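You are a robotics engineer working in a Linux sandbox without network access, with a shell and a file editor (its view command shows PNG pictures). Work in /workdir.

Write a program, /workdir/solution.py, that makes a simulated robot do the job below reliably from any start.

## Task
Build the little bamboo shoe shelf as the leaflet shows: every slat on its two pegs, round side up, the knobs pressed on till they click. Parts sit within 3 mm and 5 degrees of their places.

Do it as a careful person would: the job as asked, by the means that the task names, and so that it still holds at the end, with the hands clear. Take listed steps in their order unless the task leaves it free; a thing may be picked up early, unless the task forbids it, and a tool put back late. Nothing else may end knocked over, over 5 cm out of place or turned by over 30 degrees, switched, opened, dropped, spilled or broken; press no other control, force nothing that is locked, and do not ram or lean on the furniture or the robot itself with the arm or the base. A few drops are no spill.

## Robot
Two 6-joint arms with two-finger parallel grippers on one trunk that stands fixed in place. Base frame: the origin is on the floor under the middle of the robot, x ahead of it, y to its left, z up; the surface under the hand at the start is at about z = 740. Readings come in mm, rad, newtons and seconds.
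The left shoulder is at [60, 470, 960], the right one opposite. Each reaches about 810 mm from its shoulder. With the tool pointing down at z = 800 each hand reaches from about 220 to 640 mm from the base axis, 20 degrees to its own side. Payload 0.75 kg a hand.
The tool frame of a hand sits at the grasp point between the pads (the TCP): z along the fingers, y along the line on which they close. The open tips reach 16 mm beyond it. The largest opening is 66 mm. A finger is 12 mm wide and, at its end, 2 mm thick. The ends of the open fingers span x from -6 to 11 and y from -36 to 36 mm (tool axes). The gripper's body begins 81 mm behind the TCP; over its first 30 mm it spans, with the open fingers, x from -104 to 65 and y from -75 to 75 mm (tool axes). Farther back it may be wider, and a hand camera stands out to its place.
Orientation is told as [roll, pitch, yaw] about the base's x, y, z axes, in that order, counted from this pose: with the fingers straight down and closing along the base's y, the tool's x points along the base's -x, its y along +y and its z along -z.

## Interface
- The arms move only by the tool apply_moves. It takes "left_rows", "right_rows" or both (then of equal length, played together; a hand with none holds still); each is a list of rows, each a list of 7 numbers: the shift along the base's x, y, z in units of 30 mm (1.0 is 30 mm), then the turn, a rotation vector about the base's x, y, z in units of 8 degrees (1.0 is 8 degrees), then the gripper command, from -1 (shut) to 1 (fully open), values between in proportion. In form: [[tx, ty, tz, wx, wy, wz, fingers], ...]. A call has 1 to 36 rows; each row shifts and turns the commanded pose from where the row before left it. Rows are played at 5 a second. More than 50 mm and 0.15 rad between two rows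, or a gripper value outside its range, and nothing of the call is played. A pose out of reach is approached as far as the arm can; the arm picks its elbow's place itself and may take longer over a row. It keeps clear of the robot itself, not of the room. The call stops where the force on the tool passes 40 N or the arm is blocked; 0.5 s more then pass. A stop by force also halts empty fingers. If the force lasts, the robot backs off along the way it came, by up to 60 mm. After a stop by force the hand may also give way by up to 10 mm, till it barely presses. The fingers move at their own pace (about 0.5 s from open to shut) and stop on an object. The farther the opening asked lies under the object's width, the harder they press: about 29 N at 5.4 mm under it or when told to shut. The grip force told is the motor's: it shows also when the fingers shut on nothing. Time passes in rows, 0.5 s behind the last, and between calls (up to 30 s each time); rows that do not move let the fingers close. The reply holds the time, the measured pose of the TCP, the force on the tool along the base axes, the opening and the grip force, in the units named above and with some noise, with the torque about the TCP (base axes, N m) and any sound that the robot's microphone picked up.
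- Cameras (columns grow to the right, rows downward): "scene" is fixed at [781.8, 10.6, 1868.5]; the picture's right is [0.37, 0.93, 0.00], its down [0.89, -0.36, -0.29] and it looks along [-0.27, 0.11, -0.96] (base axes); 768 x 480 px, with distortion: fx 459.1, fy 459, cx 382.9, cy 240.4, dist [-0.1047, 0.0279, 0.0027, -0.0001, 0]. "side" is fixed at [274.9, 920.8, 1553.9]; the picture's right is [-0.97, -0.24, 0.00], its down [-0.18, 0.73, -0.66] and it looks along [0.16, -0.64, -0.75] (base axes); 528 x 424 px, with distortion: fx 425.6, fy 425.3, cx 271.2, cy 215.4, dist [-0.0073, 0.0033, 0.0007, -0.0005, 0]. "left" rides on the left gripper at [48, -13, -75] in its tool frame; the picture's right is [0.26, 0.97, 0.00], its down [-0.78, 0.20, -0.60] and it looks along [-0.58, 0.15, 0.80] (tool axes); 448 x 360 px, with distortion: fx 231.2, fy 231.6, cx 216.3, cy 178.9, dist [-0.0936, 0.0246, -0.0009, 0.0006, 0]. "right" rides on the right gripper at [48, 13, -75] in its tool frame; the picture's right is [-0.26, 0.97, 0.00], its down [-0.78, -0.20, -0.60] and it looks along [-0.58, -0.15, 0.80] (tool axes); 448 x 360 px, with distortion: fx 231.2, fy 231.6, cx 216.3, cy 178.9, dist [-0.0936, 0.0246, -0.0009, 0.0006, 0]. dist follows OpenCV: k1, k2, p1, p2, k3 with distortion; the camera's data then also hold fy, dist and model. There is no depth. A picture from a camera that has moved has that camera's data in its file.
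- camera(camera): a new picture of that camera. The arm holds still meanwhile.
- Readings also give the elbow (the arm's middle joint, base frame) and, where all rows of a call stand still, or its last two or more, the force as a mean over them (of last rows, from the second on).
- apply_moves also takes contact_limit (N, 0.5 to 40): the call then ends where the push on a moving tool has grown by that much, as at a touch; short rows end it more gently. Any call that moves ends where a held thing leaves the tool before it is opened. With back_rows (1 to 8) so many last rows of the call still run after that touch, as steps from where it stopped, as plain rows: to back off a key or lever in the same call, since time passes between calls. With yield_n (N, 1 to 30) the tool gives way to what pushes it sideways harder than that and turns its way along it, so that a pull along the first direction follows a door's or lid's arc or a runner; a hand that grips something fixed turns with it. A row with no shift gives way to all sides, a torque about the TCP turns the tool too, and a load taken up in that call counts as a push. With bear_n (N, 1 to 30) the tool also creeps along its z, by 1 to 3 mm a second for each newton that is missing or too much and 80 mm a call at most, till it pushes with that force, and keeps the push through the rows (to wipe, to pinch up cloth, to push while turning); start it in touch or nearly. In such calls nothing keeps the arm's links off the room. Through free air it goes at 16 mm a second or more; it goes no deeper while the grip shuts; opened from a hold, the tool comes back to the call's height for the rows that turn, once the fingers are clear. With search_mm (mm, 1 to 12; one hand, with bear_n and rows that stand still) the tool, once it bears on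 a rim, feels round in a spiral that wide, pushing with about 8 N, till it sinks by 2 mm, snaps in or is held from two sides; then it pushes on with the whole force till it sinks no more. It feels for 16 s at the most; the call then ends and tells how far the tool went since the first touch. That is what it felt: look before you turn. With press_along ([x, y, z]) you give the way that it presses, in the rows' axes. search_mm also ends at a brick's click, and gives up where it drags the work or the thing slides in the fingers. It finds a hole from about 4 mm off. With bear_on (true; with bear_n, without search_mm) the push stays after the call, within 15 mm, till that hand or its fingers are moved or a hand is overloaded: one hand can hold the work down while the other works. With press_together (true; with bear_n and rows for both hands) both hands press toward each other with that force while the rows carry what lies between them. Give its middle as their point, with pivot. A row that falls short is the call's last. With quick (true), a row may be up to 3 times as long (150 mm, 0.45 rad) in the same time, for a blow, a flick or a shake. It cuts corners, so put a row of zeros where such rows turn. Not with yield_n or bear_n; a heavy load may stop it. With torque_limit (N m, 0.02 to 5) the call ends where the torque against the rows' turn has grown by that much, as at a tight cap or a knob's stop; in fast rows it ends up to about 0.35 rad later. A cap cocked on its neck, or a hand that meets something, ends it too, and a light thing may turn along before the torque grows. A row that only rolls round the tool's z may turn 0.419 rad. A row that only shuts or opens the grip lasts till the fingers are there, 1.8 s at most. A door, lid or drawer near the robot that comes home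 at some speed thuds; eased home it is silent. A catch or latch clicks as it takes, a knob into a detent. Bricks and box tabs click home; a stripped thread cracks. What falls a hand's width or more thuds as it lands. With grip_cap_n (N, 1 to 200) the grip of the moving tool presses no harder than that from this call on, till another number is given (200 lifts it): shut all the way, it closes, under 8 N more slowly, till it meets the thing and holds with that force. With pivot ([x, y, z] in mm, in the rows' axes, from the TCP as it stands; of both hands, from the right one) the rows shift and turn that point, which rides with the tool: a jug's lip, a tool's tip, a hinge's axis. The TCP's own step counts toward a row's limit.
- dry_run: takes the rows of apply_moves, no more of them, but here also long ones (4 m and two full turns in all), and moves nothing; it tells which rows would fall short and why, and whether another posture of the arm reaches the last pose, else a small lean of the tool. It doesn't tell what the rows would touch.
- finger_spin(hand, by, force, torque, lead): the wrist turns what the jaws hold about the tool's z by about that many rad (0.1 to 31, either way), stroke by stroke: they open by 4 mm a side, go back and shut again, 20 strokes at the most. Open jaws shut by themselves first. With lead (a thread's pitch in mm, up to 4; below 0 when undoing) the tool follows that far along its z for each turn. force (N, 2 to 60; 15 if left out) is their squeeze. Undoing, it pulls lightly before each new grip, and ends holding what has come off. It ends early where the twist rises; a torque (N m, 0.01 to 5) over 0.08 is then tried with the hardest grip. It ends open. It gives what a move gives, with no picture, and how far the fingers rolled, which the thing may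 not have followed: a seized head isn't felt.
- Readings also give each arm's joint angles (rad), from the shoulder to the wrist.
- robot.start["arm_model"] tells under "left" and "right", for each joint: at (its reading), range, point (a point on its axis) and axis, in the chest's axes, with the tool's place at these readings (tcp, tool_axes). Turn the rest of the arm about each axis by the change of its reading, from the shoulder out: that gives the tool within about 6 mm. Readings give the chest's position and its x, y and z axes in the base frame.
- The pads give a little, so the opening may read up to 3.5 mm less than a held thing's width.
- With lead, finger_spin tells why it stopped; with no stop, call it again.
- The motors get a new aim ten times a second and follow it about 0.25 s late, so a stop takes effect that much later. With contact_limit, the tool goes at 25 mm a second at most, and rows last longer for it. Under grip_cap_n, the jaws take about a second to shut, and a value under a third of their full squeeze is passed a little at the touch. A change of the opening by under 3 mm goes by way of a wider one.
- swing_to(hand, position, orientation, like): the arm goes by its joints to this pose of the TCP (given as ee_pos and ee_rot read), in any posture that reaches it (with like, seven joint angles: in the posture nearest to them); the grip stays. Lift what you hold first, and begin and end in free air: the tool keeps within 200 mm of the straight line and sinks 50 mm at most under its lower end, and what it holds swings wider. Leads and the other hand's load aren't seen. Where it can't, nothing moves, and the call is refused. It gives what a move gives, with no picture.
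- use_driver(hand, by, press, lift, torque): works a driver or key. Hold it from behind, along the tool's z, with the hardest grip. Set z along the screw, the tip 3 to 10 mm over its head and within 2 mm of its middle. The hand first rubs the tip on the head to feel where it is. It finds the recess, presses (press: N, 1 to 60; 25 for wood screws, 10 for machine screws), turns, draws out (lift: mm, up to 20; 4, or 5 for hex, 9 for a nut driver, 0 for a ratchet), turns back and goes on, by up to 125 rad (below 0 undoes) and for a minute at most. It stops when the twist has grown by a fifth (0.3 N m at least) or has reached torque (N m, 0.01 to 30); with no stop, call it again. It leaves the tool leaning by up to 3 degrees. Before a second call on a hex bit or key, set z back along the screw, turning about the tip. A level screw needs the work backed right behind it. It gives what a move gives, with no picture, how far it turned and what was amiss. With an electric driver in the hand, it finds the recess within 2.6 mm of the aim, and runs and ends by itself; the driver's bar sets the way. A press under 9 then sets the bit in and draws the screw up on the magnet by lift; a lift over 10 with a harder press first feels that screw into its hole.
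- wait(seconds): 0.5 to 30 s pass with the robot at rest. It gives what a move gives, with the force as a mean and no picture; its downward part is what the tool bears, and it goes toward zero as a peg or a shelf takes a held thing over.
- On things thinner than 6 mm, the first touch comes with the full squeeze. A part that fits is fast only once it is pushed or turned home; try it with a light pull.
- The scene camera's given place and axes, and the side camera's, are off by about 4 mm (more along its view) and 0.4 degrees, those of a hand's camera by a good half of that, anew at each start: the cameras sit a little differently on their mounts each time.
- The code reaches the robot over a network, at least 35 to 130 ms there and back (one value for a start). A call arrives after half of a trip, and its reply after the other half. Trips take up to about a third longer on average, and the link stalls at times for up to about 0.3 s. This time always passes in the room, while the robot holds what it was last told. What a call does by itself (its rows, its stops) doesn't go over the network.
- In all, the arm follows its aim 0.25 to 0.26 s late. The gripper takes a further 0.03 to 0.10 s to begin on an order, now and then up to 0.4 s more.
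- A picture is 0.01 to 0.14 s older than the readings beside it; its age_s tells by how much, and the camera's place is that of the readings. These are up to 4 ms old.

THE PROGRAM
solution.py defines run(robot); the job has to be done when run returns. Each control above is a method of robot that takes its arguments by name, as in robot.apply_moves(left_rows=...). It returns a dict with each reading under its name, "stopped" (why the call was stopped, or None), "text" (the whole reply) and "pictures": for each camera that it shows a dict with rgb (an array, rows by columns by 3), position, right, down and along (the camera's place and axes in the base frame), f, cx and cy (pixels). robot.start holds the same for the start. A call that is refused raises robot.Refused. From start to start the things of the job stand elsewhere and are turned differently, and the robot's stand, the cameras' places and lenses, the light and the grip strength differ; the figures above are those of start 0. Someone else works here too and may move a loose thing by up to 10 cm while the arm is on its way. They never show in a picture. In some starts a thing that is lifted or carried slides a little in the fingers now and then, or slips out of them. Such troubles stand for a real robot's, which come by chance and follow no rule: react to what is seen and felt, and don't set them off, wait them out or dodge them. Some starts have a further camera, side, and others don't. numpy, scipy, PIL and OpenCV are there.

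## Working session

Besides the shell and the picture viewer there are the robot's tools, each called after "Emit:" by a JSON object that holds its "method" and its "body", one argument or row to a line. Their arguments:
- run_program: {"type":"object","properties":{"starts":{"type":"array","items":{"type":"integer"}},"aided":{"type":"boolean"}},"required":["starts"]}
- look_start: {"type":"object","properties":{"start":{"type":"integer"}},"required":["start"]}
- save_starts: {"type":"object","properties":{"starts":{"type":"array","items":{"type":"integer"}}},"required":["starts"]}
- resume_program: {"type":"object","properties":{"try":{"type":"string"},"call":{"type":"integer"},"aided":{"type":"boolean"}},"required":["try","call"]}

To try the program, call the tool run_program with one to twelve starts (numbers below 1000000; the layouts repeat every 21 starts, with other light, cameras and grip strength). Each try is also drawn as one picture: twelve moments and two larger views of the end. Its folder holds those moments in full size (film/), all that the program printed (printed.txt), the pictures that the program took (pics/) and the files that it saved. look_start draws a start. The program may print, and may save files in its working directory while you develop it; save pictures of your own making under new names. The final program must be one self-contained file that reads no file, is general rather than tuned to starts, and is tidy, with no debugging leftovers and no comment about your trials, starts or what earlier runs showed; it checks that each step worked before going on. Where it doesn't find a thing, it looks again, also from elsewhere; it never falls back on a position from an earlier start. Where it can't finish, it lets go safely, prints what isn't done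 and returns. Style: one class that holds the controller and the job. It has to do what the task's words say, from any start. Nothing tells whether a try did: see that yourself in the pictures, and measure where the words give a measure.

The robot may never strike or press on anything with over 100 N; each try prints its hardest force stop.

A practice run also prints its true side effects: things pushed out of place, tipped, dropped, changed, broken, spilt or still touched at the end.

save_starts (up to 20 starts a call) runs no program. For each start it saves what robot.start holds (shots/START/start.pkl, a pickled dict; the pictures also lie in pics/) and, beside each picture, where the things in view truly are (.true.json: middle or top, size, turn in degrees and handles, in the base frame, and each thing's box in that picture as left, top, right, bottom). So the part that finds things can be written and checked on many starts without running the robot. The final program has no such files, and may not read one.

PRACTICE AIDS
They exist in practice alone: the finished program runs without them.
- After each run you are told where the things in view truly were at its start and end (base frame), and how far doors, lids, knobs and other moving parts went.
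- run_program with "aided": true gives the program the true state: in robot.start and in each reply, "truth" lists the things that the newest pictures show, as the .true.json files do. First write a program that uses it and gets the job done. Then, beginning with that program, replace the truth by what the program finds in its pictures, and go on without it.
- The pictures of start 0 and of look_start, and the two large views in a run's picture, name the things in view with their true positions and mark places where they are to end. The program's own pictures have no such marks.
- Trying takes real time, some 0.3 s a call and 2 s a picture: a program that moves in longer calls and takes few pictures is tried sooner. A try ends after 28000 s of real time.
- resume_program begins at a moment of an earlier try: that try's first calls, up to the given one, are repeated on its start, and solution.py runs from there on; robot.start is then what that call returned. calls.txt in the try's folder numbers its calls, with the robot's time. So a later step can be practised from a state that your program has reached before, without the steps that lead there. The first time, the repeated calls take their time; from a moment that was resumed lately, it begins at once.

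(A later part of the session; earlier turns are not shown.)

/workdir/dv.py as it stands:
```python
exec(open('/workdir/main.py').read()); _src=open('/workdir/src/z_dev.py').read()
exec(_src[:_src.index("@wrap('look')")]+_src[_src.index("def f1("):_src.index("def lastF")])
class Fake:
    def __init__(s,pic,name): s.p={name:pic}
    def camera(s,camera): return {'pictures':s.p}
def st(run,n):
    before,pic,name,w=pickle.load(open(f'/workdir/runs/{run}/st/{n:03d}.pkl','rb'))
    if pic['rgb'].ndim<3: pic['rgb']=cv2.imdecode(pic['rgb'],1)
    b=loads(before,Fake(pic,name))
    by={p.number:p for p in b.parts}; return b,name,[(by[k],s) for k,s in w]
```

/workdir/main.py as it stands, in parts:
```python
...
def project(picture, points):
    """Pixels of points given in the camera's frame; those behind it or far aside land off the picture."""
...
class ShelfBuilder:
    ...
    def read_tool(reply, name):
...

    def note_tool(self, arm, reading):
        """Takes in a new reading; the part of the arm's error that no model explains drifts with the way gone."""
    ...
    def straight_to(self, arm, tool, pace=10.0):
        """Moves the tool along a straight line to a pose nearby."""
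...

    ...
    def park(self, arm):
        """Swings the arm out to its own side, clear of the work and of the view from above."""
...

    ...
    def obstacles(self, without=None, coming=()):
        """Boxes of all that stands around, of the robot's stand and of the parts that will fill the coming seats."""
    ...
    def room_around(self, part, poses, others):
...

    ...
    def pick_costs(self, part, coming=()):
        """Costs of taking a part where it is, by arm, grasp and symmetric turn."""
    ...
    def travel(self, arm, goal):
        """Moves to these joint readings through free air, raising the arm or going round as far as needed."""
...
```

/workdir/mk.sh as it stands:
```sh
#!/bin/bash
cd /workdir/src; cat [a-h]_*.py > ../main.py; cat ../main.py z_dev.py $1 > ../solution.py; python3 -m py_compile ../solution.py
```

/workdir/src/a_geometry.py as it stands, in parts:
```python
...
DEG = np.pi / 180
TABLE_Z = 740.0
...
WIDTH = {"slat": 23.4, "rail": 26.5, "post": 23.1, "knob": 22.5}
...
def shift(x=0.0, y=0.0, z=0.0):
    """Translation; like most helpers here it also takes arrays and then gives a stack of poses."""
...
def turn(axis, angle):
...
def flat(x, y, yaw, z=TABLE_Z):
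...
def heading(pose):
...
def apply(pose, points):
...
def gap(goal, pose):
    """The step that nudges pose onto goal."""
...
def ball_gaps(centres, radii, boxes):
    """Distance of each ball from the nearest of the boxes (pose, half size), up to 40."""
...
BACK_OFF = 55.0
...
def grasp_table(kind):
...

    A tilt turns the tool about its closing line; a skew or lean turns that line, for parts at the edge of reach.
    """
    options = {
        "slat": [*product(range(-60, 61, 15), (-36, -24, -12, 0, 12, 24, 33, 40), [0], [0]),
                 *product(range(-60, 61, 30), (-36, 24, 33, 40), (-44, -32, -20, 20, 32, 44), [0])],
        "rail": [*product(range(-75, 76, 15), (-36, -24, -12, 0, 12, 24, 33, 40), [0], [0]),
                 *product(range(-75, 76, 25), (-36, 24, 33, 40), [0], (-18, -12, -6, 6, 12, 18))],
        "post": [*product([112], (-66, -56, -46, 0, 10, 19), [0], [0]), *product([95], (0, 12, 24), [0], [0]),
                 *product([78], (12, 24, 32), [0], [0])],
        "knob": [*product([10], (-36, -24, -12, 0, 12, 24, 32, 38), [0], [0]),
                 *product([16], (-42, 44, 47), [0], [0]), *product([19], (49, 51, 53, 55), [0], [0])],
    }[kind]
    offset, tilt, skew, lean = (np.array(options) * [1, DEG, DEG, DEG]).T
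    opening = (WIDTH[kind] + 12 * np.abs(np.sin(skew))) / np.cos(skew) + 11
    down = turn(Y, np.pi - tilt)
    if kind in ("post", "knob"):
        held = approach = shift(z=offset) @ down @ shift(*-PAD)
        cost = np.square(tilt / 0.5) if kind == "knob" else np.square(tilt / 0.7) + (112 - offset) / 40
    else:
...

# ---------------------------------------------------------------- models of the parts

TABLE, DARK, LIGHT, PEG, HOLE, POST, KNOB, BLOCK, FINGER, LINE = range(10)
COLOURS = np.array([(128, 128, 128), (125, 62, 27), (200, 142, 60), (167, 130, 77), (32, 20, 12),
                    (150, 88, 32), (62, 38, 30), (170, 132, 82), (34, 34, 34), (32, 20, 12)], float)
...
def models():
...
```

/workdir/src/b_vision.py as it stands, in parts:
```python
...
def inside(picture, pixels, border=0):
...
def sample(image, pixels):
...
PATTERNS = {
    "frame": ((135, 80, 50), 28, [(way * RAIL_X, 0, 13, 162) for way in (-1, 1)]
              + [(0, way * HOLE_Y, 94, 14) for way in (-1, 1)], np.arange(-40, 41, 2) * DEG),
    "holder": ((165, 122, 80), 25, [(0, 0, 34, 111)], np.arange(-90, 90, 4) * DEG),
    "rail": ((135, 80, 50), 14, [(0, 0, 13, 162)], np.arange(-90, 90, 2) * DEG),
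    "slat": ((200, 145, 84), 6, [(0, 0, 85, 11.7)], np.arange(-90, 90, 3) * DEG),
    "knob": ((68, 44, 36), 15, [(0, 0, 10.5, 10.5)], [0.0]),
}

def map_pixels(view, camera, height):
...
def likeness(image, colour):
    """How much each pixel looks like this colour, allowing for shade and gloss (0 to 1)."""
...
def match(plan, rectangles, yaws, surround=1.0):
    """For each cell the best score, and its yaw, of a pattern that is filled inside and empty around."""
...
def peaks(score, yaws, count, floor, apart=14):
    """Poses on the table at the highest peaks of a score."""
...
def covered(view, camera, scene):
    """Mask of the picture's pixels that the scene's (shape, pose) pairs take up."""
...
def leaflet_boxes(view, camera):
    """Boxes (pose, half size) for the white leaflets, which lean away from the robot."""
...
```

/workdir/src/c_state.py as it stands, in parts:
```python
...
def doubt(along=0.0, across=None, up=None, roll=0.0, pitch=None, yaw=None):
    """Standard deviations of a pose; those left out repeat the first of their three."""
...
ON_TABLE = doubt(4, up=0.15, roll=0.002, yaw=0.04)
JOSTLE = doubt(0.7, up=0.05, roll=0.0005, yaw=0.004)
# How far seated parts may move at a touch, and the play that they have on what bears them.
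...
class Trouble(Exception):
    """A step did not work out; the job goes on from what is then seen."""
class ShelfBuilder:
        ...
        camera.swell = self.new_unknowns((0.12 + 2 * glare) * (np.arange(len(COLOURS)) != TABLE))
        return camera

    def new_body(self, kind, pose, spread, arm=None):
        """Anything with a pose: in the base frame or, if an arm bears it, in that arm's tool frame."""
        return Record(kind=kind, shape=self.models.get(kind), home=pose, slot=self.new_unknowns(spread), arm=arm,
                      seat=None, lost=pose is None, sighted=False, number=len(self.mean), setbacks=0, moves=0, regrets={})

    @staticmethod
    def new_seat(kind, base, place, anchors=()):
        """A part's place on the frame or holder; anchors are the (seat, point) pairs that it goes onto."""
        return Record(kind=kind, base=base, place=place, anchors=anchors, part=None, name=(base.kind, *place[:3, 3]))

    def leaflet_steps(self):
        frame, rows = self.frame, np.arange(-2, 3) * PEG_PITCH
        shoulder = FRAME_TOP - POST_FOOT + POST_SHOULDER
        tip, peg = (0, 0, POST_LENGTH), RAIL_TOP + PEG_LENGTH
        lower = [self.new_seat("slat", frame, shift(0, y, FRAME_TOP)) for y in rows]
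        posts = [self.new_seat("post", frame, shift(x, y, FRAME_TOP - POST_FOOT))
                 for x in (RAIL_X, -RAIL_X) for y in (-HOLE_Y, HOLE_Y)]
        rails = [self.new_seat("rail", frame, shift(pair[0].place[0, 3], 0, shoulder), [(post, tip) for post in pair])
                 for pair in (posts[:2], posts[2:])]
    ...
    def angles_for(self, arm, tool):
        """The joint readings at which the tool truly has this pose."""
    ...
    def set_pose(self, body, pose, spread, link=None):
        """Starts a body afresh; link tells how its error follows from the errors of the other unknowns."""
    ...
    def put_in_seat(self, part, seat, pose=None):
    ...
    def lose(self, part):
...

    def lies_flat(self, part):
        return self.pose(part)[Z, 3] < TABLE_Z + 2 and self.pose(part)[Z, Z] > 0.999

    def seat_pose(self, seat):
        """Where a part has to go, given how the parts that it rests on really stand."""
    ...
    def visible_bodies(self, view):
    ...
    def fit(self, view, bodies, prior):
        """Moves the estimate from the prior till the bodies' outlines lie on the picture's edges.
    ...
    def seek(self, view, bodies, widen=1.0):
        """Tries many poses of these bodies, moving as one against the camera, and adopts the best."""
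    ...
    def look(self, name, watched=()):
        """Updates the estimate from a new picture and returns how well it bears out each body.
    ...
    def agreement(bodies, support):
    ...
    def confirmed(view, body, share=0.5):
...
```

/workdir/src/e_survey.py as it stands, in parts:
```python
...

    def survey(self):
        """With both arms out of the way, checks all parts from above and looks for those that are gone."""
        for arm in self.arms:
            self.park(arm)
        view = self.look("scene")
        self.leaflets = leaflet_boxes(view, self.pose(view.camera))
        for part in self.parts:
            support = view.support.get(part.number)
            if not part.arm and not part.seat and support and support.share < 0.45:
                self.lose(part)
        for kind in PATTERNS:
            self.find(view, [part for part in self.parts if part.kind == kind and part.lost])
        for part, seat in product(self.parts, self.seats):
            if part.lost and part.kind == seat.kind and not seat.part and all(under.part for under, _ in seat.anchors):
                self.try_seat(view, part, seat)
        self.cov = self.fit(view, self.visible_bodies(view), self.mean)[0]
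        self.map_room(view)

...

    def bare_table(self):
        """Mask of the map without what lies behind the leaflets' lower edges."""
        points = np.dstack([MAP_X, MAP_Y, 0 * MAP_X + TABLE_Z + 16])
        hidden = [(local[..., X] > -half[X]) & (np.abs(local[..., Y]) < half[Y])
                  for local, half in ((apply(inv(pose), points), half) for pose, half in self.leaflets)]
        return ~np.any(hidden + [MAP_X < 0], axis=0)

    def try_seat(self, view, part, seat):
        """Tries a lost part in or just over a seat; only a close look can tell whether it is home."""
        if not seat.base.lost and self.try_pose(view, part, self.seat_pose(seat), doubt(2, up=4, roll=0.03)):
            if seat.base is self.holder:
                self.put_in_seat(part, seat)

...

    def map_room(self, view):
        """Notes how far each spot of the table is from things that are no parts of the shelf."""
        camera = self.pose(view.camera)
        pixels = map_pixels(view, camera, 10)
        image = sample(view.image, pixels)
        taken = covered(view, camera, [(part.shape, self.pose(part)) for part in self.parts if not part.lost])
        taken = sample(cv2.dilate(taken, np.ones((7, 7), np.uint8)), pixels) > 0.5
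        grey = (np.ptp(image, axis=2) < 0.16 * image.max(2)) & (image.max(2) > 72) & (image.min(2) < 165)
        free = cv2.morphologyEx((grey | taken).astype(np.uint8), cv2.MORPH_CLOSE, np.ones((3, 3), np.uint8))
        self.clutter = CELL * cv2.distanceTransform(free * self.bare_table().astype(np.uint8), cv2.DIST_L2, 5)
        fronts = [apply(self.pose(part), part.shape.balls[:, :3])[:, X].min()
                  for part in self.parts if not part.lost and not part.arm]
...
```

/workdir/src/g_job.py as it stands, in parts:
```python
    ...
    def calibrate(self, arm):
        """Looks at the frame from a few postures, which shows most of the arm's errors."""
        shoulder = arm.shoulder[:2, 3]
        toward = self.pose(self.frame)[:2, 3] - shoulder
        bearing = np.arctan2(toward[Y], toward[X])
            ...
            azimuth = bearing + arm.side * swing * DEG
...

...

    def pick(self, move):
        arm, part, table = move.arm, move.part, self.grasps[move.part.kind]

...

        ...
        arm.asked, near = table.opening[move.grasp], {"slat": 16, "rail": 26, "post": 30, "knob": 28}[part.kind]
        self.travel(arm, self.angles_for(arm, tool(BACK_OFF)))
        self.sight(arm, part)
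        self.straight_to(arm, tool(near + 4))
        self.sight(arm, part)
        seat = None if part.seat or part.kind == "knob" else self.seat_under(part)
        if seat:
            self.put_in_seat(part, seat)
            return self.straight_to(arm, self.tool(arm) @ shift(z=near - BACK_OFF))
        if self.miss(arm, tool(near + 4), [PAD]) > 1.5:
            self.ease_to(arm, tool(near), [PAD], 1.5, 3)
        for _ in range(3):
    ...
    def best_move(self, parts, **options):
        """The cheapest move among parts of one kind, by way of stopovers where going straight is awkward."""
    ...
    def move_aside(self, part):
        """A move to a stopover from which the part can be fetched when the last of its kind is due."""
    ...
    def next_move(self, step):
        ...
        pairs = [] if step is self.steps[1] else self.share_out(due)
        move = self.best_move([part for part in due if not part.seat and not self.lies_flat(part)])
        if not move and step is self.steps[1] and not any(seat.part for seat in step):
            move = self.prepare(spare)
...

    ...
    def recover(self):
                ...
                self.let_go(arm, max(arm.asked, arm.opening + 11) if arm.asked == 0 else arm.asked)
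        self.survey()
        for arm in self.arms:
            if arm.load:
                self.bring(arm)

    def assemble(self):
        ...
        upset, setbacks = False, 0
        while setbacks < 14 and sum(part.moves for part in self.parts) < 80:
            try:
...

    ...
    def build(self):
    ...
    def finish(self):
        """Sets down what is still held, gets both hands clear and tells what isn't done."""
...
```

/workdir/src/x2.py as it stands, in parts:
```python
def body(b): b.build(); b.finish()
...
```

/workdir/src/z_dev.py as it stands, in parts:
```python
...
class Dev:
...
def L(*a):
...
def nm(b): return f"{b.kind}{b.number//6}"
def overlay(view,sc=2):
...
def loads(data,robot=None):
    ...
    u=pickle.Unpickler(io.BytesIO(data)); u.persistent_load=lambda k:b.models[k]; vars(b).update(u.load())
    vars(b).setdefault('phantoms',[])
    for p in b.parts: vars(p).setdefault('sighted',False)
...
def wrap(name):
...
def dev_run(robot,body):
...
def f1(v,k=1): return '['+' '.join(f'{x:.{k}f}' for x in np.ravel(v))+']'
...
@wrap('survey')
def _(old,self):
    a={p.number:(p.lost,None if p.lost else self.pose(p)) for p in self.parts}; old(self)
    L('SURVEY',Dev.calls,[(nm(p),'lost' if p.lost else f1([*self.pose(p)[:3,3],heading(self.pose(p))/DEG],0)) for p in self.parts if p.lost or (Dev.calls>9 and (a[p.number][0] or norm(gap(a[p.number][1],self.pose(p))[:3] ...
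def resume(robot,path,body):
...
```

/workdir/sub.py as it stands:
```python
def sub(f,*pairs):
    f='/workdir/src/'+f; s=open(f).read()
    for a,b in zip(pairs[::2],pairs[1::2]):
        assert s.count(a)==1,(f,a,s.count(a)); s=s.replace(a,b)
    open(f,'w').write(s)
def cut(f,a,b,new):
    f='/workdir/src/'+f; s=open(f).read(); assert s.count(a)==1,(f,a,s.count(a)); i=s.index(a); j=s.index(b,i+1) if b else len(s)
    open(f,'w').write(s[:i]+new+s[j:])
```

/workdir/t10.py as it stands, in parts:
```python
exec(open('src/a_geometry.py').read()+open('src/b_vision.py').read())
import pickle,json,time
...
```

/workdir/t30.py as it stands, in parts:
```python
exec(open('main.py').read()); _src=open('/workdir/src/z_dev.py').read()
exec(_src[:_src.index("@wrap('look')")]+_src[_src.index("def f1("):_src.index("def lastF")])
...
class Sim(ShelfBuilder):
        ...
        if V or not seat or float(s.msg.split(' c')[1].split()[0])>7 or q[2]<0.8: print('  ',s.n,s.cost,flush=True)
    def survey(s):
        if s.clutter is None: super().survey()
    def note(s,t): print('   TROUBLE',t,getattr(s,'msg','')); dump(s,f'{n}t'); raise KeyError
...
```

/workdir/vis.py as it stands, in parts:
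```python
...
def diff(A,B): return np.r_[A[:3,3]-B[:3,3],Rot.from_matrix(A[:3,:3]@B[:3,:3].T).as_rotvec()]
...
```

```bash
cd /workdir && for x in "012_start3 88" "013_start8 64" "014_start3 126" "015_start12 73" "015_start13 621" "017_start26 182" "018_start34 677"; do set -- $x; echo "== $1"; awk -v n=$2 'NR<=n+4' runs/$1/dev.txt | grep -n "PICK\|PUT\|opening\|load moved\|travel\|!!\|SURVEY" | tail -7 | cut -c1-190; done; grep -h "SURVEY" runs/015_start12/dev.txt runs/017_start26/dev.txt runs/018_start34/dev.txt | cut -c1-200
```

```text
== 012_start3
37:   travel left c36-37 q[-0.81 0.81 1.07 -0.01 1.28 -0.82] left [4.6 0.6 7.7][-0.3 -0.8 -0.3]
39:   load moved [0.0 0.0 -0.2][0.0 0.1 -0.0] open 22.0
42:   load moved [0.2 -0.0 -0.2][0.0 0.1 -0.0] open 22.0
45:   load moved [0.2 -0.0 -0.1][0.1 0.0 -0.1] open 22.0
48:   load moved [0.1 -0.0 -0.1][0.0 0.0 -0.1] open 22.0
52:   load moved [0.0 0.0 -0.1][0.2 0.1 -0.0] open 22.0
73:    s=p.place.seat; L(f'PUT c{Dev.calls} {nm(arm.load)} {s.name[0]+f1(s.name[1:],0) if s else "table"+f1([*p.place.pose[:2,3],heading(p.place.pose)/DEG],0)} cost {p.cost:.1f}'); return ol
== 013_start8
44:   load moved [0.2 -0.0 -0.2][-0.2 0.0 0.1] open 21.9
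48:   load moved [0.1 0.0 -0.1][0.1 0.4 0.2] open 21.9
50:   opening 34 c45 -> 35.1 0.1
54:PICK c47 slat32 at [374 356 740] left cost 0.0 tcp [-26 0 18] tilt 0 skew 0 lean 0 t189
55:   travel left c47-48 q[-0.42 0.22 2.21 0.06 0.69 -0.38] left [0.2 2.3 -6.8][0.8 0.1 1.0]
63:   opening 0 c54 -> 21.8 29.6
64:  !! 55 {'stopped': 'stopped in row 9 (left hand): the held thing left the tool; the commanded pose is now the measured one', 'stopped in row 9 (left hand)': 'the held thing left the tool
== 014_start3
116:   load moved [-0.0 0.0 0.0][0.0 0.4 -0.1] open 22.4
119:   load moved [0.0 0.0 -0.1][-0.0 1.8 -0.1] open 22.4
122:   load moved [0.2 0.2 -0.2][0.4 1.5 -0.8] open 22.3
125:   load moved [0.6 -0.1 -0.3][0.6 4.1 0.3] open 22.4
126:  !! 306 {'stopped': 'stopped in row 27 (left hand): the held thing left the tool; the commanded pose is now the measured one', 'stopped in row 27 (left hand)': 'the held thing left the 
128:   opening 40 c307 -> 39.8 0.0
129:   travel left c307-309 q[1.35 -0.30 1.75 0.00 1.69 0.00] left [-1.3 7.4 -21.3][2.6 -1.2 -0.2]
== 015_start12
60:   travel left c50-51 q[0.36 0.23 2.19 -0.02 0.76 0.26] left [0.5 7.5 -10.9][1.7 0.7 0.2]
68:   opening 0 c57 -> 21.8 32.6
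71:   load moved [-0.2 -0.1 -0.1][0.2 0.1 0.1] open 21.8
72:PUT c59 slat32 frame[0 50 36] cost 0.0
73:  !! 60 {'stopped': 'stopped in row 14 (left hand): the held thing left the tool; the commanded pose is now the measured one', 'stopped in row 14 (left hand)': 'the held thing left the to
75:   opening 37 c61 -> 37.0 0.0
77:   travel left c62-63 q[1.35 -0.30 1.75 0.00 1.69 0.00] left [-4.0 -2.0 -7.2][-0.7 0.3 0.0]
== 015_start13
616:  !! 350 {'stops so far': '1, the hardest at 40 N'}
617:   opening 0 c350 -> 27.3 27.5
618:  !! 351 {'stops so far': '1, the hardest at 40 N'}
620:   load moved [-0.0 -0.0 -0.0][-0.0 -0.0 -0.0] open 0.0
622:  !! 352 {'stops so far': '1, the hardest at 40 N'}
623:   opening 40 c352 -> 39.8 0.0
624:  !! 353 {'stops so far': '1, the hardest at 40 N'}
== 017_start26
169:   travel right c138-139 q[-0.18 0.72 1.54 0.79 1.04 -2.06] left [4.6 -0.6 10.5][-0.8 -1.4 0.2]
177:   opening 0 c145 -> 22.2 28.0
180:   load moved [-1.0 -0.3 0.9][-0.5 -0.4 -0.3] open 22.2
181:PUT c147 slat40 frame[0 0 36] cost 5.6
182:  !! 148 {'stopped': 'stopped in row 10 (right hand): the held thing left the tool; the commanded pose is now the measured one', 'stopped in row 10 (right hand)': 'the held thing left th
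184:   opening 37 c149 -> 37.2 0.0
186:   travel right c150-151 q[-1.35 -0.30 1.75 0.00 1.69 0.00] left [-1.2 -3.1 -8.0][-0.3 -1.3 -0.7]
== 018_start34
664:   travel left c529-530 q[-0.15 0.21 2.23 0.01 0.65 -0.31] left [7.8 0.3 -9.2][0.9 -0.8 -0.8]
672:   opening 0 c537 -> 22.1 27.1
675:   load moved [-1.2 0.1 -0.3][-0.7 0.1 -0.0] open 22.1
676:PUT c539 slat34 frame[0 50 166] cost 0.0
677:  !! 540 {'stopped': 'stopped in row 8 (left hand): the held thing left the tool; the commanded pose is now the measured one', 'stopped in row 8 (left hand)': 'the held thing left the to
679:   opening 37 c541 -> 37.0 0.0
681:   travel left c542-543 q[1.35 -0.30 1.75 0.00 1.69 0.00] left [-5.1 4.2 -1.5][-0.0 0.2 -0.5]
SURVEY 4 []
SURVEY 64 [('slat32', '[455 501 740 11]')]
SURVEY 166 []
SURVEY 263 [('post28', '[117 714 980 78]')]
SURVEY 277 [('post28', '[120 705 985 80]')]
SURVEY 353 [('post28', '[110 688 1002 83]')]
SURVEY 362 [('post28', '[607 515 747 15]')]
SURVEY 368 [('post28', 'lost')]
SURVEY 369 [('post28', '[607 515 746 15]')]
SURVEY 375 [('post28', '[607 515 746 15]')]
SURVEY 5 []
SURVEY 152 [('slat40', '[485 -429 740 80]')]
SURVEY 187 []
SURVEY 378 [('post25', '[142 783 1028 -105]')]
SURVEY 493 []
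SURVEY 545 []
SURVEY 643 []
SURVEY 760 []
SURVEY 4 []
SURVEY 163 []
SURVEY 342 []
SURVEY 399 []
SURVEY 503 []
SURVEY 544 [('slat34', '[394 426 740 4]')]
SURVEY 656 []
```

```bash
cd /workdir && cat > t77.py <<'EOF'
import pickle,sys,numpy as np
for run,c in (('013_start8',55),('015_start12',60),('017_start26',148),('018_start34',540)):
    try: log=pickle.load(open(f'runs/{run}/calls.pkl','rb'))
    except Exception as e: print(run,e); continue
    print(run)
    for k,kw,rep in log[c-4:c]:
        side='left' if 'left_rows' in kw else 'right' if 'right_rows' in kw else None
        if side: print('  ',k,len(kw[side+'_rows']),rep['time_s'],rep[side+'_ee_pos'],rep[side+'_opening'],rep.get('stopped'))
        else: print('  ',k,rep.get('time_s'))
EOF
python3 t77.py | cut -c1-150; grep -h "load moved" runs/01[78]*/dev.txt | awk '{gsub(/[][]/," "); d=sqrt($3*$3+$4*$4+$5*$5); if(d>3) n++; t++} END{print n,t}'; for f in runs/01[78]*/dev.txt; do awk -v f=$f '/^PICK/{p=$3} /load moved/{s=$0; gsub(/[][]/," "); d=sqrt($3*$3+$4*$4+$5*$5); if(d>3.5) print f,p,s}' $f; done | cut -c6-120 | head -40
```

```text
013_start8
   apply_moves 8 155.4 [357.6, 342.2, 775.1] 35.1 None
   apply_moves 6 157.2 [356.3, 341.3, 757.2] 35.1 None
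   apply_moves 4 158.8 [357.7, 340.9, 757.4] 21.8 None
   apply_moves 9 161.3 [359.3, 341.5, 793.8] 0.0 stopped in row 9 (left hand): the held thing left the tool; the commanded pose is now the measured on
015_start12
   apply_moves 4 165.7 [357.8, 582.1, 758.5] 21.8 None
   apply_moves 9 168.1 [360.5, 581.9, 794.6] 21.8 None
   camera None
   apply_moves 23 172.1 [460.5, 410.5, 814.8] 0.0 stopped in row 14 (left hand): the held thing left the tool; the commanded pose is now the measured 
017_start26
   apply_moves 4 400.2 [558.8, -397.6, 755.1] 22.2 None
   apply_moves 9 402.7 [558.5, -397.8, 787.7] 22.2 None
   camera None
   apply_moves 36 407.0 [509.4, -374.6, 955.8] 0.0 stopped in row 10 (right hand): the held thing left the tool; the commanded pose is now the measure
018_start34
   apply_moves 4 1246.8 [383.8, 423.7, 758.5] 22.1 None
   apply_moves 9 1249.2 [385.4, 424.4, 795.0] 22.1 None
   camera None
   apply_moves 26 1251.8 [332.0, 432.9, 884.0] 0.2 stopped in row 8 (left hand): the held thing left the tool; the commanded pose is now the measured 
50 3631
017_start21/dev.txt slat40    load moved [15.6 0.2 0.1][-0.0 1.5 -0.2] open 21.7
017_start21/dev.txt slat33    load moved [-4.7 0.0 2.6][-0.3 0.0 1.9] open 21.8
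017_start21/dev.txt slat32    load moved [-11.4 -0.5 6.9][-2.3 -0.6 -0.5] open 21.9
017_start21/dev.txt post25    load moved [-8.0 -0.4 4.8][-0.2 0.2 -0.0] open 22.2
017_start22/dev.txt rail29    load moved [-0.7 -0.6 -5.4][-0.0 0.4 0.5] open 27.0
017_start23/dev.txt knob44    load moved [-0.7 0.0 4.4][0.1 4.5 -0.1] open 22.4
017_start23/dev.txt knob44    load moved [0.6 0.3 -4.6][0.4 -3.4 -0.4] open 22.4
017_start23/dev.txt knob42    load moved [-0.0 -0.3 5.4][-0.1 8.4 0.0] open 22.9
017_start23/dev.txt knob42    load moved [2.5 0.8 -8.0][-2.4 -12.9 -1.0] open 22.9
017_start24/dev.txt knob44    load moved [1.0 0.2 -4.0][-0.4 -0.4 -0.1] open 22.1
017_start25/dev.txt rail29    load moved [-13.5 -0.6 8.6][1.5 2.8 -1.8] open 27.3
017_start25/dev.txt rail29    load moved [5.1 -0.2 -5.8][0.7 1.5 -0.0] open 27.3
017_start26/dev.txt post25    load moved [-2.8 -0.1 4.0][0.4 3.5 0.6] open 22.4
017_start27/dev.txt post26    load moved [-0.4 0.0 6.1][0.0 2.5 0.1] open 22.4
017_start27/dev.txt slat34    load moved [-7.2 0.3 2.7][0.2 -0.5 2.1] open 22.1
017_start27/dev.txt slat40    load moved [-6.2 0.2 3.5][-3.5 -2.1 0.7] open 22.2
017_start29/dev.txt knob41    load moved [-7.0 0.1 12.8][-0.7 24.9 0.8] open 22.8
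017_start29/dev.txt knob41    load moved [11.1 -0.2 -7.3][0.3 -27.3 -0.8] open 22.8
017_start29/dev.txt knob42    load moved [0.1 -0.2 7.0][0.2 23.5 0.3] open 22.4
017_start29/dev.txt slat38    load moved [-1.4 0.9 3.2][-0.1 0.6 0.8] open 21.8
017_start29/dev.txt slat38    load moved [4.5 0.8 -4.6][-1.9 -1.1 0.9] open 22.0
017_start30/dev.txt slat35    load moved [-5.7 0.3 5.5][0.7 0.0 0.2] open 21.7
017_start30/dev.txt post26    load moved [2.3 -1.4 -2.5][0.7 -0.5 -0.5] open 22.4
017_start30/dev.txt knob42    load moved [-4.3 -0.7 2.7][0.9 -3.4 0.7] open 23.1
017_start31/dev.txt slat33    load moved [-4.5 0.0 2.9][2.0 -1.9 0.7] open 21.9
017_start31/dev.txt slat31    load moved [-8.8 0.1 6.9][2.0 -0.0 0.4] open 21.6
017_start31/dev.txt rail30    load moved [-3.5 -0.9 -4.2][-5.8 -0.0 3.5] open 27.3
017_start32/dev.txt slat34    load moved [-19.8 0.4 8.2][0.3 0.5 -0.7] open 21.6
017_start32/dev.txt slat33    load moved [4.9 0.0 3.4][0.1 -0.3 -1.6] open 22.0
018_start33/dev.txt rail30    load moved [-4.1 0.5 -2.7][11.4 0.4 -4.8] open 27.1
018_start33/dev.txt post26    load moved [1.7 0.0 4.8][-0.4 -0.1 -0.1] open 22.3
018_start34/dev.txt slat36    load moved [-4.4 0.2 3.6][0.1 -0.3 1.5] open 21.8
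018_start34/dev.txt rail30    load moved [-0.8 -0.5 -4.8][0.8 0.4 -0.1] open 27.2
018_start37/dev.txt slat37    load moved [-10.2 0.4 8.2][-1.5 -0.1 -0.5] open 22.0
018_start37/dev.txt rail29    load moved [0.1 -0.6 -4.8][2.8 0.6 -1.3] open 27.0
018_start38/dev.txt slat37    load moved [-8.1 -0.0 3.0][-1.3 -0.9 1.6] open 21.8
018_start39/dev.txt slat34    load moved [-4.3 0.2 2.6][1.1 0.0 1.2] open 21.8
018_start40/dev.txt rail29    load moved [2.5 -0.6 -4.9][1.5 -0.0 -0.8] open 27.6
018_start42/dev.txt slat34    load moved [-4.5 -0.3 2.4][2.3 -1.7 1.4] open 21.8
018_start42/dev.txt slat33    load moved [-4.6 -0.7 3.4][-0.6 -0.5 -0.8] open 22.0
```

```bash
cd /workdir && export OMP_NUM_THREADS=1; cp -r src src_bak5; cat > e.py <<'EOF'
from sub import *
sub('a_geometry.py',"""*product([112], (-66, -56, -46, 0, 10, 19), [0], [0]),""","""*product([112], (-74, -66, -56, -46, 0, 10, 19), [0], [0]),""",
"""*product([16], (-42, 44, 47), [0], [0]),""","""*product([16], (-58, -50, -42, 44, 47), [0], [0]),""",
"""

# ---------------------------------------------------------------- models of the parts
""","""

def rests(kind):
    \"\"\"The ways in which a dropped part may lie, with its middle over the origin.\"\"\"
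    if kind == "post":
        return turn(Z, [0, np.pi]) @ shift(-72, 0, 11.85) @ turn(Y, np.pi / 2)
    if kind == "knob":
        return [shift(), *turn(Z, np.arange(0, 360, 30) * DEG) @ shift(-12, 0, 11.73) @ turn(Y, np.pi / 2)]
    return [shift()]


# ---------------------------------------------------------------- models of the parts
""")
sub('b_vision.py',"""    "knob": ((68, 44, 36), 15, [(0, 0, 10.5, 10.5)], [0.0]),
""","""    "post": ((150, 95, 50), 14, [(0, 0, 55, 11.8)], np.arange(-90, 90, 4) * DEG),
    "knob": ((68, 44, 36), 15, [(0, 0, 10.5, 10.5)], [0.0]),
""")
cut('e_survey.py',"    def survey(self):","    def bare_table(self):",'''    def survey(self, thorough=True):
        """With both arms out of the way, checks all parts from above and looks for those that are gone."""
        for arm in self.arms:
            self.park(arm)
        view = self.look("scene")
        self.leaflets = leaflet_boxes(view, self.pose(view.camera))
        for part in self.parts:
            support = view.support.get(part.number)
            if not part.arm and not part.seat and support and support.share < 0.45:
                self.lose(part)
        self.find_lost(view)
        self.cov = self.fit(view, self.visible_bodies(view), self.mean)[0]
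        self.map_room(view)
        if thorough and self.missing():
            self.look_around()

    def missing(self, kind=None):
        return [part for part in self.parts if part.lost and not part.seat and kind in (None, part.kind)]

    def look_around(self):
        """Looks for lost parts from the side and with the cameras of empty hands."""
        if "side" in self.cameras:
            self.find_lost(self.look("side"))
        for arm in self.arms:
            for azimuth, radius in ((-50, 360), (-25, 400), (5, 400), (-15, 250)):
                if self.missing() and not arm.load:
                    self.find_lost(self.look_out(arm, arm.side * azimuth * DEG, radius, 1010, 0, -15))
            self.park(arm)

    def look_out(self, arm, azimuth, radius, height, yaw, tilt):
        """Looks down at the table from a place given about the arm's shoulder; yaw and tilt are in degrees."""
        spot = arm.shoulder[:2, 3] + radius * np.array([np.cos(azimuth), np.sin(azimuth)])
        tool = flat(*spot, azimuth + arm.side * yaw * DEG, height) @ turn(Y, np.pi - tilt * DEG)
        self.travel(arm, self.angles_for(arm, tool))
        return self.look(arm.name)

    def find_lost(self, view):
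        """Tries the lost parts flat on the table, then in or just over the free seats, then on top of others."""
        for kind in PATTERNS:
            for spot in self.spots(view, kind, on_top=False):
                if self.missing(kind):
                    self.try_poses(view, self.missing(kind)[0], spot @ rests(kind)[:2 if kind == "post" else 1])
        for seat in self.seats:
            if self.missing(seat.kind) and not (seat.part or seat.base.lost) and all(on.part for on, _ in seat.anchors):
                part = self.missing(seat.kind)[0]
                if self.try_poses(view, part, [self.seat_pose(seat)], ASTRAY * 0.6) and seat.base is self.holder:
                    self.put_in_seat(part, seat)
        for kind in WIDTH:
            for spot in self.spots(view, kind, on_top=True):
                if self.missing(kind):
                    self.try_poses(view, self.missing(kind)[0], self.perches(view, kind, spot), ASTRAY)

    def spots(self, view, kind, on_top):
        """Poses on the table where the picture resembles a missing part, and known parts don't account for it."""
        if not self.missing(kind):
            return []
        colour, height, rectangles, yaws = PATTERNS[kind]
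        camera = self.pose(view.camera)
        pixels = map_pixels(view, camera, height)
        image = sample(view.image, pixels)
        plan = likeness(image, colour) * inside(view.picture, pixels)
        for other, (other_colour, *_) in PATTERNS.items():
            known = [(body.shape, self.pose(body)) for body in self.parts if body.kind == other and not body.lost]
            alike = np.minimum(likeness(image, other_colour) / np.maximum(plan, 0.01), 1) if on_top else 1
            plan = plan * (1 - sample(covered(view, camera, known), pixels) * alike).astype(np.float32)
        score, best_yaws = match(plan, rectangles, yaws)
        return peaks(score * self.bare_table(), best_yaws, 4 * len(self.missing(kind)) + 8, 0.25)

    def perches(self, view, kind, spot):
        """Poses along the line of sight to a spot in which a part would come to rest on the table or on others."""
        sight = self.pose(view.camera)[:3, 3] - spot[:3, 3]
        pitches = np.array(sorted(np.arange(-10, 11) * 0.06, key=abs)) * (kind != "knob")
        raised = shift(*np.outer(sight / sight[Z], np.arange(0, 190, 3))) @ spot
        poses = raised[:, None] @ turn(X if kind == "rail" else Y, pitches)
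        corners = self.models[kind].samples[:, :3]
        points = apply(poses @ rests(kind)[0], corners[::1 + len(corners) // 80])
        clear = np.minimum(ball_gaps(points, np.zeros(1), self.obstacles()), points[..., Z] - TABLE_Z).min(2) > -2
        borne = np.flatnonzero(np.diff(clear.any(1), prepend=False) & clear.any(1))
        return [poses[k, clear[k].argmax()] @ rest for k in borne for rest in rests(kind)[:2 if kind == "post" else 1]]

''')
cut('e_survey.py',"    def try_seat(self","    def map_room(self",'''    def plausible(self, part, pose):
        """Whether a part could be there: not inside another, nor where a close look has shown none."""
        others = [other for other in self.parts if not other.lost and not other.arm]
        if any(kind == part.kind and norm(gap(pose, phantom) * doubt(1, roll=30)) < 12 for kind, phantom in self.phantoms):
            return False
        return not self.on_table(part, pose) or self.room_around(part, pose, others) > -9

    def try_poses(self, view, part, poses, spread=ON_TABLE):
        """Fits a lost part to the picture from each of these poses, and keeps the best fit if it is a good one."""
        mean, family, best = self.mean, self.family(part), Record(score=0, poses=[])
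        spread = spread * (2 if part is self.holder else 1)
        for pose in [pose for pose in poses if self.plausible(part, pose)]:
            self.mean = mean.copy()
            self.set_family(part, [pose] + [pose @ member.seat.place for member in family[1:]], spread)
            prior = self.mean
            self.seek(view, family)
            support = self.fit(view, family, prior)[1]
            if part.number in support and self.agreement(family, support) > 0.6 and support[part.number].score > best.score:
                best = Record(score=support[part.number].score, poses=[self.pose(member) for member in family])
            self.lose(part)
        self.mean = mean
        if best.poses:
            self.set_family(part, best.poses, spread)
        return best.score

    def set_family(self, part, poses, spread):
        self.set_pose(part, poses[0], spread)
        for member, pose in zip(self.family(part)[1:], poses[1:]):
            self.put_in_seat(member, member.seat, pose)

''')
sub('c_state.py',"""JOSTLE = ""","""ASTRAY = doubt(4, up=5, roll=0.07)
JOSTLE = """,
"""    def lies_flat(self, part):
        return self.pose(part)[Z, 3] < TABLE_Z + 2 and self.pose(part)[Z, Z] > 0.999
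""","""    @staticmethod
    def on_table(part, pose):
        \"\"\"Whether a part with this pose rests on the table in one of its usual ways.\"\"\"
        return any(abs(pose[Z, 3] - TABLE_Z - rest[Z, 3]) < 2 and norm(pose[Z, :3] - rest[Z, :3]) < 0.045
                   for rest in rests(part.kind))
""")
cut('g_job.py',"        shoulder = arm.shoulder[:2, 3]\n","    def pick(self, move):",'''        toward = self.pose(self.frame)[:2, 3] - arm.shoulder[:2, 3]
        for swing, *posture in ((0, 400, 1010, 0, 0), (25, 370, 990, -15, -15), (5, 470, 990, 45, 0), (0, 480, 990, -30, 20)):
            self.look_out(arm, np.arctan2(toward[Y], toward[X]) + arm.side * swing * DEG, *posture)
        self.park(arm)

    def sight(self, arm, part):
        """Looks at a part with the hand's camera and tells whether it lies as thought; if it isn't there, it is lost."""
        before = self.pose(part)
        spread = doubt(8, up=0.2, roll=0.002, yaw=0.12) if self.on_table(part, before) else ASTRAY
        view = self.look(arm.name, [(part, spread)])
        there = self.confirmed(view, part)
        if part.kind in ("knob", "post") and not part.seat and not part.sighted and view.support:
            if not there or view.support[part.number].score < 0.68:
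                there = self.try_rests(view, part, before)
        if not there:
            if not part.sighted:
                self.phantoms.append((part.kind, before))
            self.lose(part)
            raise Trouble(f"a {part.kind} isn't where it was")
        part.sighted = True
        return self.pose(part)[:3, Z] @ before[:3, Z] > 0.9

    def try_rests(self, view, part, pose):
        """From afar it doesn't show which way a round part has toppled: tries all ways in a close picture."""
        spot = pose @ inv(min(rests(part.kind), key=lambda rest: abs(rest[Z, Z] - pose[Z, Z])))
        self.lose(part)
        return self.try_poses(view, part, [pose, *spot @ rests(part.kind)], doubt(3, up=1, roll=0.02, yaw=0.15)) > 0

''')
sub('g_job.py',"""        self.travel(arm, self.angles_for(arm, tool(BACK_OFF)))
        self.sight(arm, part)
""","""        self.travel(arm, self.angles_for(arm, tool(BACK_OFF)))
        if not self.sight(arm, part):
            return
""",
"""            self.put_in_seat(part, seat)
            return self.straight_to(arm, self.tool(arm) @ shift(z=near - BACK_OFF))
""","""            self.put_in_seat(part, seat)
            self.straight_to(arm, self.tool(arm) @ shift(z=near - BACK_OFF))
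            return
""",
"""        move = self.best_move([part for part in due if not part.seat and not self.lies_flat(part)])
""","""        move = self.best_move([part for part in due if not part.seat and not self.on_table(part, self.pose(part))])
""",
"""        self.survey()
        for arm in self.arms:
            self.calibrate(arm)
""","""        self.survey(thorough=False)
        if self.frame.lost or self.holder.lost:
            self.survey()
        if self.frame.lost or self.holder.lost:
            raise Trouble("the frame or the holder of the posts isn't found")
        for arm in self.arms:
            self.calibrate(arm)
        if self.missing():
            self.survey()
""")
EOF
python3 e.py; grep -n "lies_flat\|try_pose\b\|try_seat" src/*.py; ./mk.sh x2.py
```

```text
(no output)
```

```bash
cd /workdir && export OMP_NUM_THREADS=1; cat > e.py <<'EOF'
from sub import *
sub('e_survey.py',"""        plan = likeness(image, colour) * inside(view.picture, pixels)
""","""        plan = alike = likeness(image, colour) * inside(view.picture, pixels)
""","""            alike = np.minimum(likeness(image, other_colour) / np.maximum(plan, 0.01), 1) if on_top else 1
            plan = plan * (1 - sample(covered(view, camera, known), pixels) * alike).astype(np.float32)
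""","""            explained = np.minimum(likeness(image, other_colour) / np.maximum(alike, 0.01), 1) if on_top else 1
            plan = plan * (1 - sample(covered(view, camera, known), pixels) * explained)
""")
sub('g_job.py',"""        move = self.best_move([part for part in due if not part.seat and not self.on_table(part, self.pose(part))])
""","""        strays = [part for part in spare if not part.seat and not self.on_table(part, self.pose(part))]
        move = self.best_move([part for part in strays if part.kind == step[0].kind])
        move = move or next(filter(None, (self.move_aside(part) for part in strays if not part.sighted)), None)
""","while setbacks < 14 and","while setbacks < 24 and")
EOF
python3 e.py
cat > src/x6.py <<'EOF'
Dev.drop=None; Dev.drops=0
@wrap('put')
def _(old,self,arm,p):
    if Dev.drops<6 and Dev.rng.random()<{'slat':.13,'post':.3,'rail':.2,'knob':.3}[arm.load.kind]: Dev.drop=Dev.rng.integers(4,19)
    return old(self,arm,p)
@wrap('play')
def _(old,self,arm,commands,rest=2,**o):
    if Dev.drop is None or not arm.load: return old(self,arm,commands,rest,**o)
    commands=list(commands); k=max(1,min(Dev.drop,len(commands)-3)); Dev.drop=None; Dev.drops+=1; rows=[]
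    for i,c in enumerate(commands[:k+2]):
        step,arm.command=gap(c,arm.command),c; rows.append([*step[:3]/30,*step[3:]/(8*DEG),-1 if i<k else 0.2])
    reply=self.robot.apply_moves(**{arm.name+'_rows':np.array(rows).tolist()}); reading=self.read_tool(reply,arm.name)
    arm.command,arm.way,arm.opening,arm.parked=reading,np.zeros(6),0,False; self.note_tool(arm,reading); L('DROP',nm(arm.load),k,f1(self.pose(arm.load)[:3,3],0)); raise Trouble('dropped on purpose')
def body(b):
    Dev.rng=np.random.default_rng(int(abs(sum(b.robot.start['left_ee_pos']))*10)+int(b.robot.start['pictures']['scene']['rgb'].sum()%100000)); b.build(); b.finish()
def run(robot): dev_run(robot,body)
EOF
cat > e.py <<'EOF'
from sub import *
sub('z_dev.py',"""def _(old,self):
    a={p.number:(p.lost,None if p.lost else self.pose(p)) for p in self.parts}; old(self)""","""def _(old,self,**k):
    a={p.number:(p.lost,None if p.lost else self.pose(p)) for p in self.parts}; old(self,**k)""",
"""f1([*self.pose(p)[:3,3],heading(self.pose(p))/DEG],0)) for""","""f1([*self.pose(p)[:3,3],heading(self.pose(p))/DEG,np.arccos(self.pose(p)[2,2].clip(-1,1))/DEG],0)) for""")
EOF
python3 e.py; sed -i 's/    def survey(s):/    def survey(s,thorough=False):/; s/super().survey()/super().survey(False)/' t30.py; ./mk.sh x6.py
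cat > t78.py <<'EOF'
exec(open('/workdir/dv.py').read())
import glob,json
# first survey on all saved scenes: what is found, how long it takes
for run in sorted(glob.glob('runs/01[78]_start*'))[:int(sys.argv[1])]:
    st0,rep=pickle.load(open(run+'/scene.pkl','rb'))
    class R:
        start=st0
        def camera(s,camera): return rep
    b=ShelfBuilder(R()); b.park=lambda arm:None; t=time.time(); b.survey(thorough=False)
    old=loads(pickle.load(open(run+'/st/002.pkl','rb'))[0])
    d=[min(norm(b.pose(p)[:3,3]-old.pose(q)[:3,3]) for q in old.parts if q.kind==p.kind and not q.lost) for p in b.parts if not p.lost]
    print(run,[p.kind for p in b.parts if p.lost],[p.kind for p in old.parts if p.lost],round(max(d),1),round(time.time()-t,1),flush=True)
EOF
python3 t78.py 24
```

```text
runs/017_start21 [] [] 11.0 11.4
runs/017_start22 [] [] 2.1 10.3
runs/017_start23 [] [] 0.8 10.6
runs/017_start24 [] [] 6.1 9.8
runs/017_start25 [] [] 2.2 7.8
runs/017_start26 [] [] 0.9 8.2
runs/017_start27 [] [] 2.0 7.3
runs/017_start28 [] [] 0.9 7.4
runs/017_start29 [] [] 1.2 7.2
runs/017_start30 [] [] 2.2 8.0
runs/017_start31 [] [] 1.4 9.9
runs/017_start32 [] ['slat', 'slat', 'slat'] 323.0 12.9
runs/018_start33 [] [] 0.1 11.6
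runs/018_start34 [] [] 0.0 10.3
runs/018_start35 [] [] 0.1 10.5
runs/018_start36 [] [] 0.1 10.3
runs/018_start37 [] [] 0.1 10.5
runs/018_start38 [] [] 0.5 9.1
runs/018_start39 [] [] 0.0 10.0
runs/018_start40 [] [] 1.4 10.7
runs/018_start41 [] [] 0.0 10.4
runs/018_start42 [] [] 1.0 10.0
runs/018_start43 [] [] 0.0 10.2
runs/018_start44 [] ['slat'] 221.0 8.8
```

```bash
cd /workdir && for r in 014_start3 015_start16 015_start17 015_start13; do echo == $r; grep "scene\|SURVEY\|thud" runs/$r/dev.txt | cut -c1-170 | tail -14; done; cat ov.py
```

```text
== 014_start3
  look#537 c310 scene agree 0.97 n21  2.4s
SURVEY 310 [('post26', 'lost')]
== 015_start16
SURVEY 368 [('knob41', '[363 -13 900 -3]')]
  look#134 c401 scene agree 0.96 n18  0.5s
SURVEY 401 []
  look#161 c483 scene agree 0.93 n17 rail30:0.43/0.43/120 0.4s
SURVEY 483 [('knob41', '[117 -735 1101 10]')]
  !! 505 {'heard': 'thud', 'stops so far': '2, the hardest at 40 N'}
  look#168 c509 scene agree 0.86 n17 rail30:0.01/0.00/118 2.4s
SURVEY 509 [('knob41', '[290 1 740 -0]')]
  look#177 c541 scene agree 0.64 n17 frame23:0.51/0.37/148 rail29:0.13/0.08/110 rail30:0.04/0.00/112 slat31:0.35/0.35/54 slat32:0.45/0.45/53 slat34:0.49/0.49/51 slat37:0.
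SURVEY 541 [('knob43', 'lost')]
  look#182 c557 scene agree 0.64 n16 frame23:0.52/0.35/150 rail29:0.13/0.13/112 rail30:0.03/0.00/115 slat31:0.34/0.34/53 slat32:0.48/0.48/54 slat35:0.53/0.53/53 slat37:0.
SURVEY 557 [('knob43', 'lost'), ('knob44', '[119 -734 1095 164]')]
  look#184 c564 scene agree 0.65 n16 frame23:0.50/0.31/158 rail29:0.13/0.08/113 rail30:0.04/0.00/112 slat31:0.36/0.36/53 slat32:0.54/0.54/54 slat35:0.55/0.55/53 slat37:0.
SURVEY 564 [('knob43', 'lost'), ('knob44', '[119 -732 1090 164]')]
== 015_start17
SURVEY 378 []
  look#137 c400 scene agree 0.51 n19 frame23:0.16/0.00/147 post25:0.00/0.00/11 post27:0.14/0.14/14 rail29:0.02/0.00/95 rail30:0.31/0.31/122 slat31:0.04/0.04/50 slat32:0.0
SURVEY 400 [('frame23', '[434 68 740 5]'), ('post25', '[515 -71 757 5]'), ('post26', '[377 -83 758 5]'), ('post27', '[491 219 758 5]'), ('post28', '[355 207 758 5]'), ('r
  !! 424 {'heard': 'thud, thud'}
  look#144 c428 scene agree 0.86 n18 rail29:0.07/0.07/95 0.9s
SURVEY 428 [('knob41', '[473 758 740 0]')]
  look#153 c460 scene agree 0.45 n18 frame23:0.33/0.14/142 post25:0.00/0.00/11 rail29:0.02/0.02/93 rail30:0.18/0.18/118 slat31:0.04/0.02/51 slat32:0.00/0.00/48 slat34:0.0
SURVEY 460 [('frame23', '[421 44 740 5]'), ('post25', '[503 -96 757 5]'), ('post26', '[366 -107 758 5]'), ('post27', '[478 195 758 5]'), ('post28', '[341 182 758 5]'), ('
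  look#161 c488 scene agree 0.82 n17 rail29:0.08/0.07/92 3.0s
SURVEY 488 [('post26', '[363 -107 757 5]'), ('knob44', '[126 -729 1091 32]')]
  look#163 c495 scene agree 0.83 n18 rail29:0.07/0.06/98 3.0s
SURVEY 495 [('knob44', '[122 -730 1097 32]')]
  look#165 c500 scene agree 0.83 n18 rail29:0.06/0.06/97 2.6s
SURVEY 500 [('knob44', '[129 -730 1092 32]')]
== 015_start13
  look#83 c244 scene agree 0.97 n22  0.6s
SURVEY 244 [('post28', '[128 701 982 77]')]
  look#119 c341 scene agree 0.95 n22  0.4s
SURVEY 341 []
  look#122 c356 scene agree 0.95 n21  0.5s
SURVEY 356 [('rail30', '[350 140 740 0]')]
  look#131 c387 scene agree 0.95 n20  0.4s
SURVEY 387 []
  look#132 c388 scene agree 0.96 n20  0.5s
SURVEY 388 []
  look#133 c389 scene agree 0.96 n20  0.4s
SURVEY 389 []
  look#134 c390 scene agree 0.96 n20  0.4s
SURVEY 390 []
exec(open('/workdir/dv.py').read())
run,cols,sc=sys.argv[1],int(sys.argv[2]),float(sys.argv[3]); ims=[]
for n in sys.argv[4:]:
    r=run
    if ':' in n: r,n=n.split(':')
    raw=n.endswith('r'); k=int(n.rstrip('r')); b,name,w=st(r,k); v=b.look(name,w)
    if raw: v=Record(picture=v.picture,camera=v.camera)
    elif b.visible_bodies(v): m=b.mean; b.fit(v,b.visible_bodies(v),m)
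    im=np.ascontiguousarray(overlay(v)); im=cv2.resize(im,(int(896*sc),int(720*sc)) if cols>1 else None,fx=sc,fy=sc,interpolation=cv2.INTER_AREA); cv2.putText(im,r[-7:]+':'+n,(4,16),0,.6,(0,255,255),2); ims.append(im)
while len(ims)%cols: ims.append(ims[0]*0)
cv2.imwrite('/workdir/v/a.png',np.vstack([np.hstack(ims[i:i+cols]) for i in range(0,len(ims),cols)]))
```

```bash
cd /workdir && export OMP_NUM_THREADS=1; cat > t79.py <<'EOF'
exec(open('/workdir/dv.py').read())
run,n=sys.argv[1],int(sys.argv[2]); b,name,w=st(run,n)
for p in b.parts: vars(p).setdefault('regrets',{})
print('lost before',[nm(p) for p in b.parts if p.lost]); was=[p for p in b.parts if p.lost]
old=ShelfBuilder.try_poses
def tp(s,view,part,poses,*a):
    t=time.time(); r=old(s,view,part,poses,*a); print('  try',part.kind,[f1([*p[:3,3],heading(p)/DEG,np.arccos(p[2,2].clip(-1,1))/DEG],0) for p in poses][:4],round(r,2),round(time.time()-t,1)); return r
ShelfBuilder.try_poses=tp
v=b.look(name,w)
for p in b.parts:
    s=v.support.get(p.number)
    if not p.arm and not p.seat and s and s.share<.45 and name=='scene': b.lose(p); was.append(p)
b.find_lost(v)
for p in was: print(nm(p),'lost' if p.lost else (f1(b.pose(p)[:3,3],0),f1(b.pose(p)[:3,2],2),f1(b.pose(p)[:3,0],2),f1(b.pick_costs(p).min((1,2))) if p.kind in WIDTH else ''))
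b.fit(v,b.visible_bodies(v),b.mean); im=overlay(v,2 if name!='scene' else 3)
if name=='scene':
    c=[project(v.picture,apply(inv(b.pose(v.camera)),[b.pose(p)[:3,3] if p.home is not None and not p.lost else b.pose(b.frame)[:3,3]]))[0]*3 for p in was][0].astype(int); R=int(os.environ.get('R',330))
    im=im[max(c[1]-R,0):c[1]+R,max(c[0]-R*4//3,0):c[0]+R*4//3]
cv2.imwrite('v/a.png',im)
EOF
python3 t79.py 014_start3 537
```

```text
lost before ['post26']Traceback (most recent call last):
  File "/workdir/t79.py", line 9, in <module>
    v=b.look(name,w)
  File "<string>", line 847, in look
  File "<string>", line 765, in take_picture
AttributeError: 'ShelfBuilder' object has no attribute 'heard'
```

```bash
cd /workdir && export OMP_NUM_THREADS=1; sed -i "s/vars(b).setdefault('phantoms',\[\])/vars(b).setdefault('phantoms',[]); vars(b).setdefault('heard','')/" src/z_dev.py; python3 t79.py 014_start3 537
```

```text
lost before ['post26']
  try post ['[571 765 752 2 90]', '[714 770 752 -178 90]'] 0 0.4
  try post ['[456 762 752 2 90]', '[599 768 752 -178 90]'] 0 0.4
  try post ['[451 728 752 -2 90]', '[594 722 752 178 90]'] 0 0.4
  try post ['[556 762 752 2 90]', '[699 768 752 -178 90]'] 0 0.4
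  try post ['[629 686 752 58 90]', '[706 809 752 -122 90]'] 0 0.4
  try post ['[586 765 752 2 90]', '[729 770 752 -178 90]'] 0 0.4
  try post ['[465 662 752 78 90]', '[495 803 752 -102 90]'] 0 0.4
  try post ['[470 685 752 78 90]', '[500 825 752 -102 90]'] 0 0.4
  try post ['[622 674 752 58 90]', '[698 796 752 -122 90]'] 0 0.4
  try post ['[501 768 752 -2 90]', '[644 762 752 178 90]'] 0 0.5
  try post ['[538 725 752 -2 90]', '[682 720 752 178 90]'] 0 0.4
  try post ['[436 715 752 6 90]', '[579 730 752 -174 90]'] 0 0.4
  try post ['[502 267 747 -10 0]'] 0 0.1
  try post ['[511 322 747 -10 0]'] 0 0.2
  try post ['[527 175 758 0 0]'] 0 0.2
  try post ['[392 -116 758 0 0]'] 0 0.2
  try post ['[391 174 758 0 0]'] 0 0.2
  try post ['[567 761 754 2 87]', '[711 766 762 -178 93]'] 0 0.4
  try post ['[456 762 752 2 90]', '[599 768 752 -178 90]'] 0 0.4
  try post ['[451 728 752 -2 90]', '[594 722 752 178 90]'] 0 0.4
  try post ['[556 762 752 2 90]', '[699 768 752 -178 90]'] 0 0.4
  try post ['[629 686 752 58 90]', '[706 809 752 -122 90]'] 0 0.4
  try post ['[579 757 751 2 80]', '[721 762 777 -178 100]'] 0 0.4
  try post ['[465 662 752 78 90]', '[495 803 752 -102 90]'] 0 0.3
  try post ['[470 685 752 78 90]', '[500 825 752 -102 90]'] 0 0.4
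  try post ['[622 674 752 58 90]', '[698 796 752 -122 90]'] 0 0.4
  try post ['[501 768 752 -2 90]', '[644 762 752 178 90]'] 0 0.4
  try post ['[538 725 752 -2 90]', '[682 720 752 178 90]'] 0 0.4
  try post ['[436 715 752 6 90]', '[579 730 752 -174 90]'] 0 0.5
post26 lost
```

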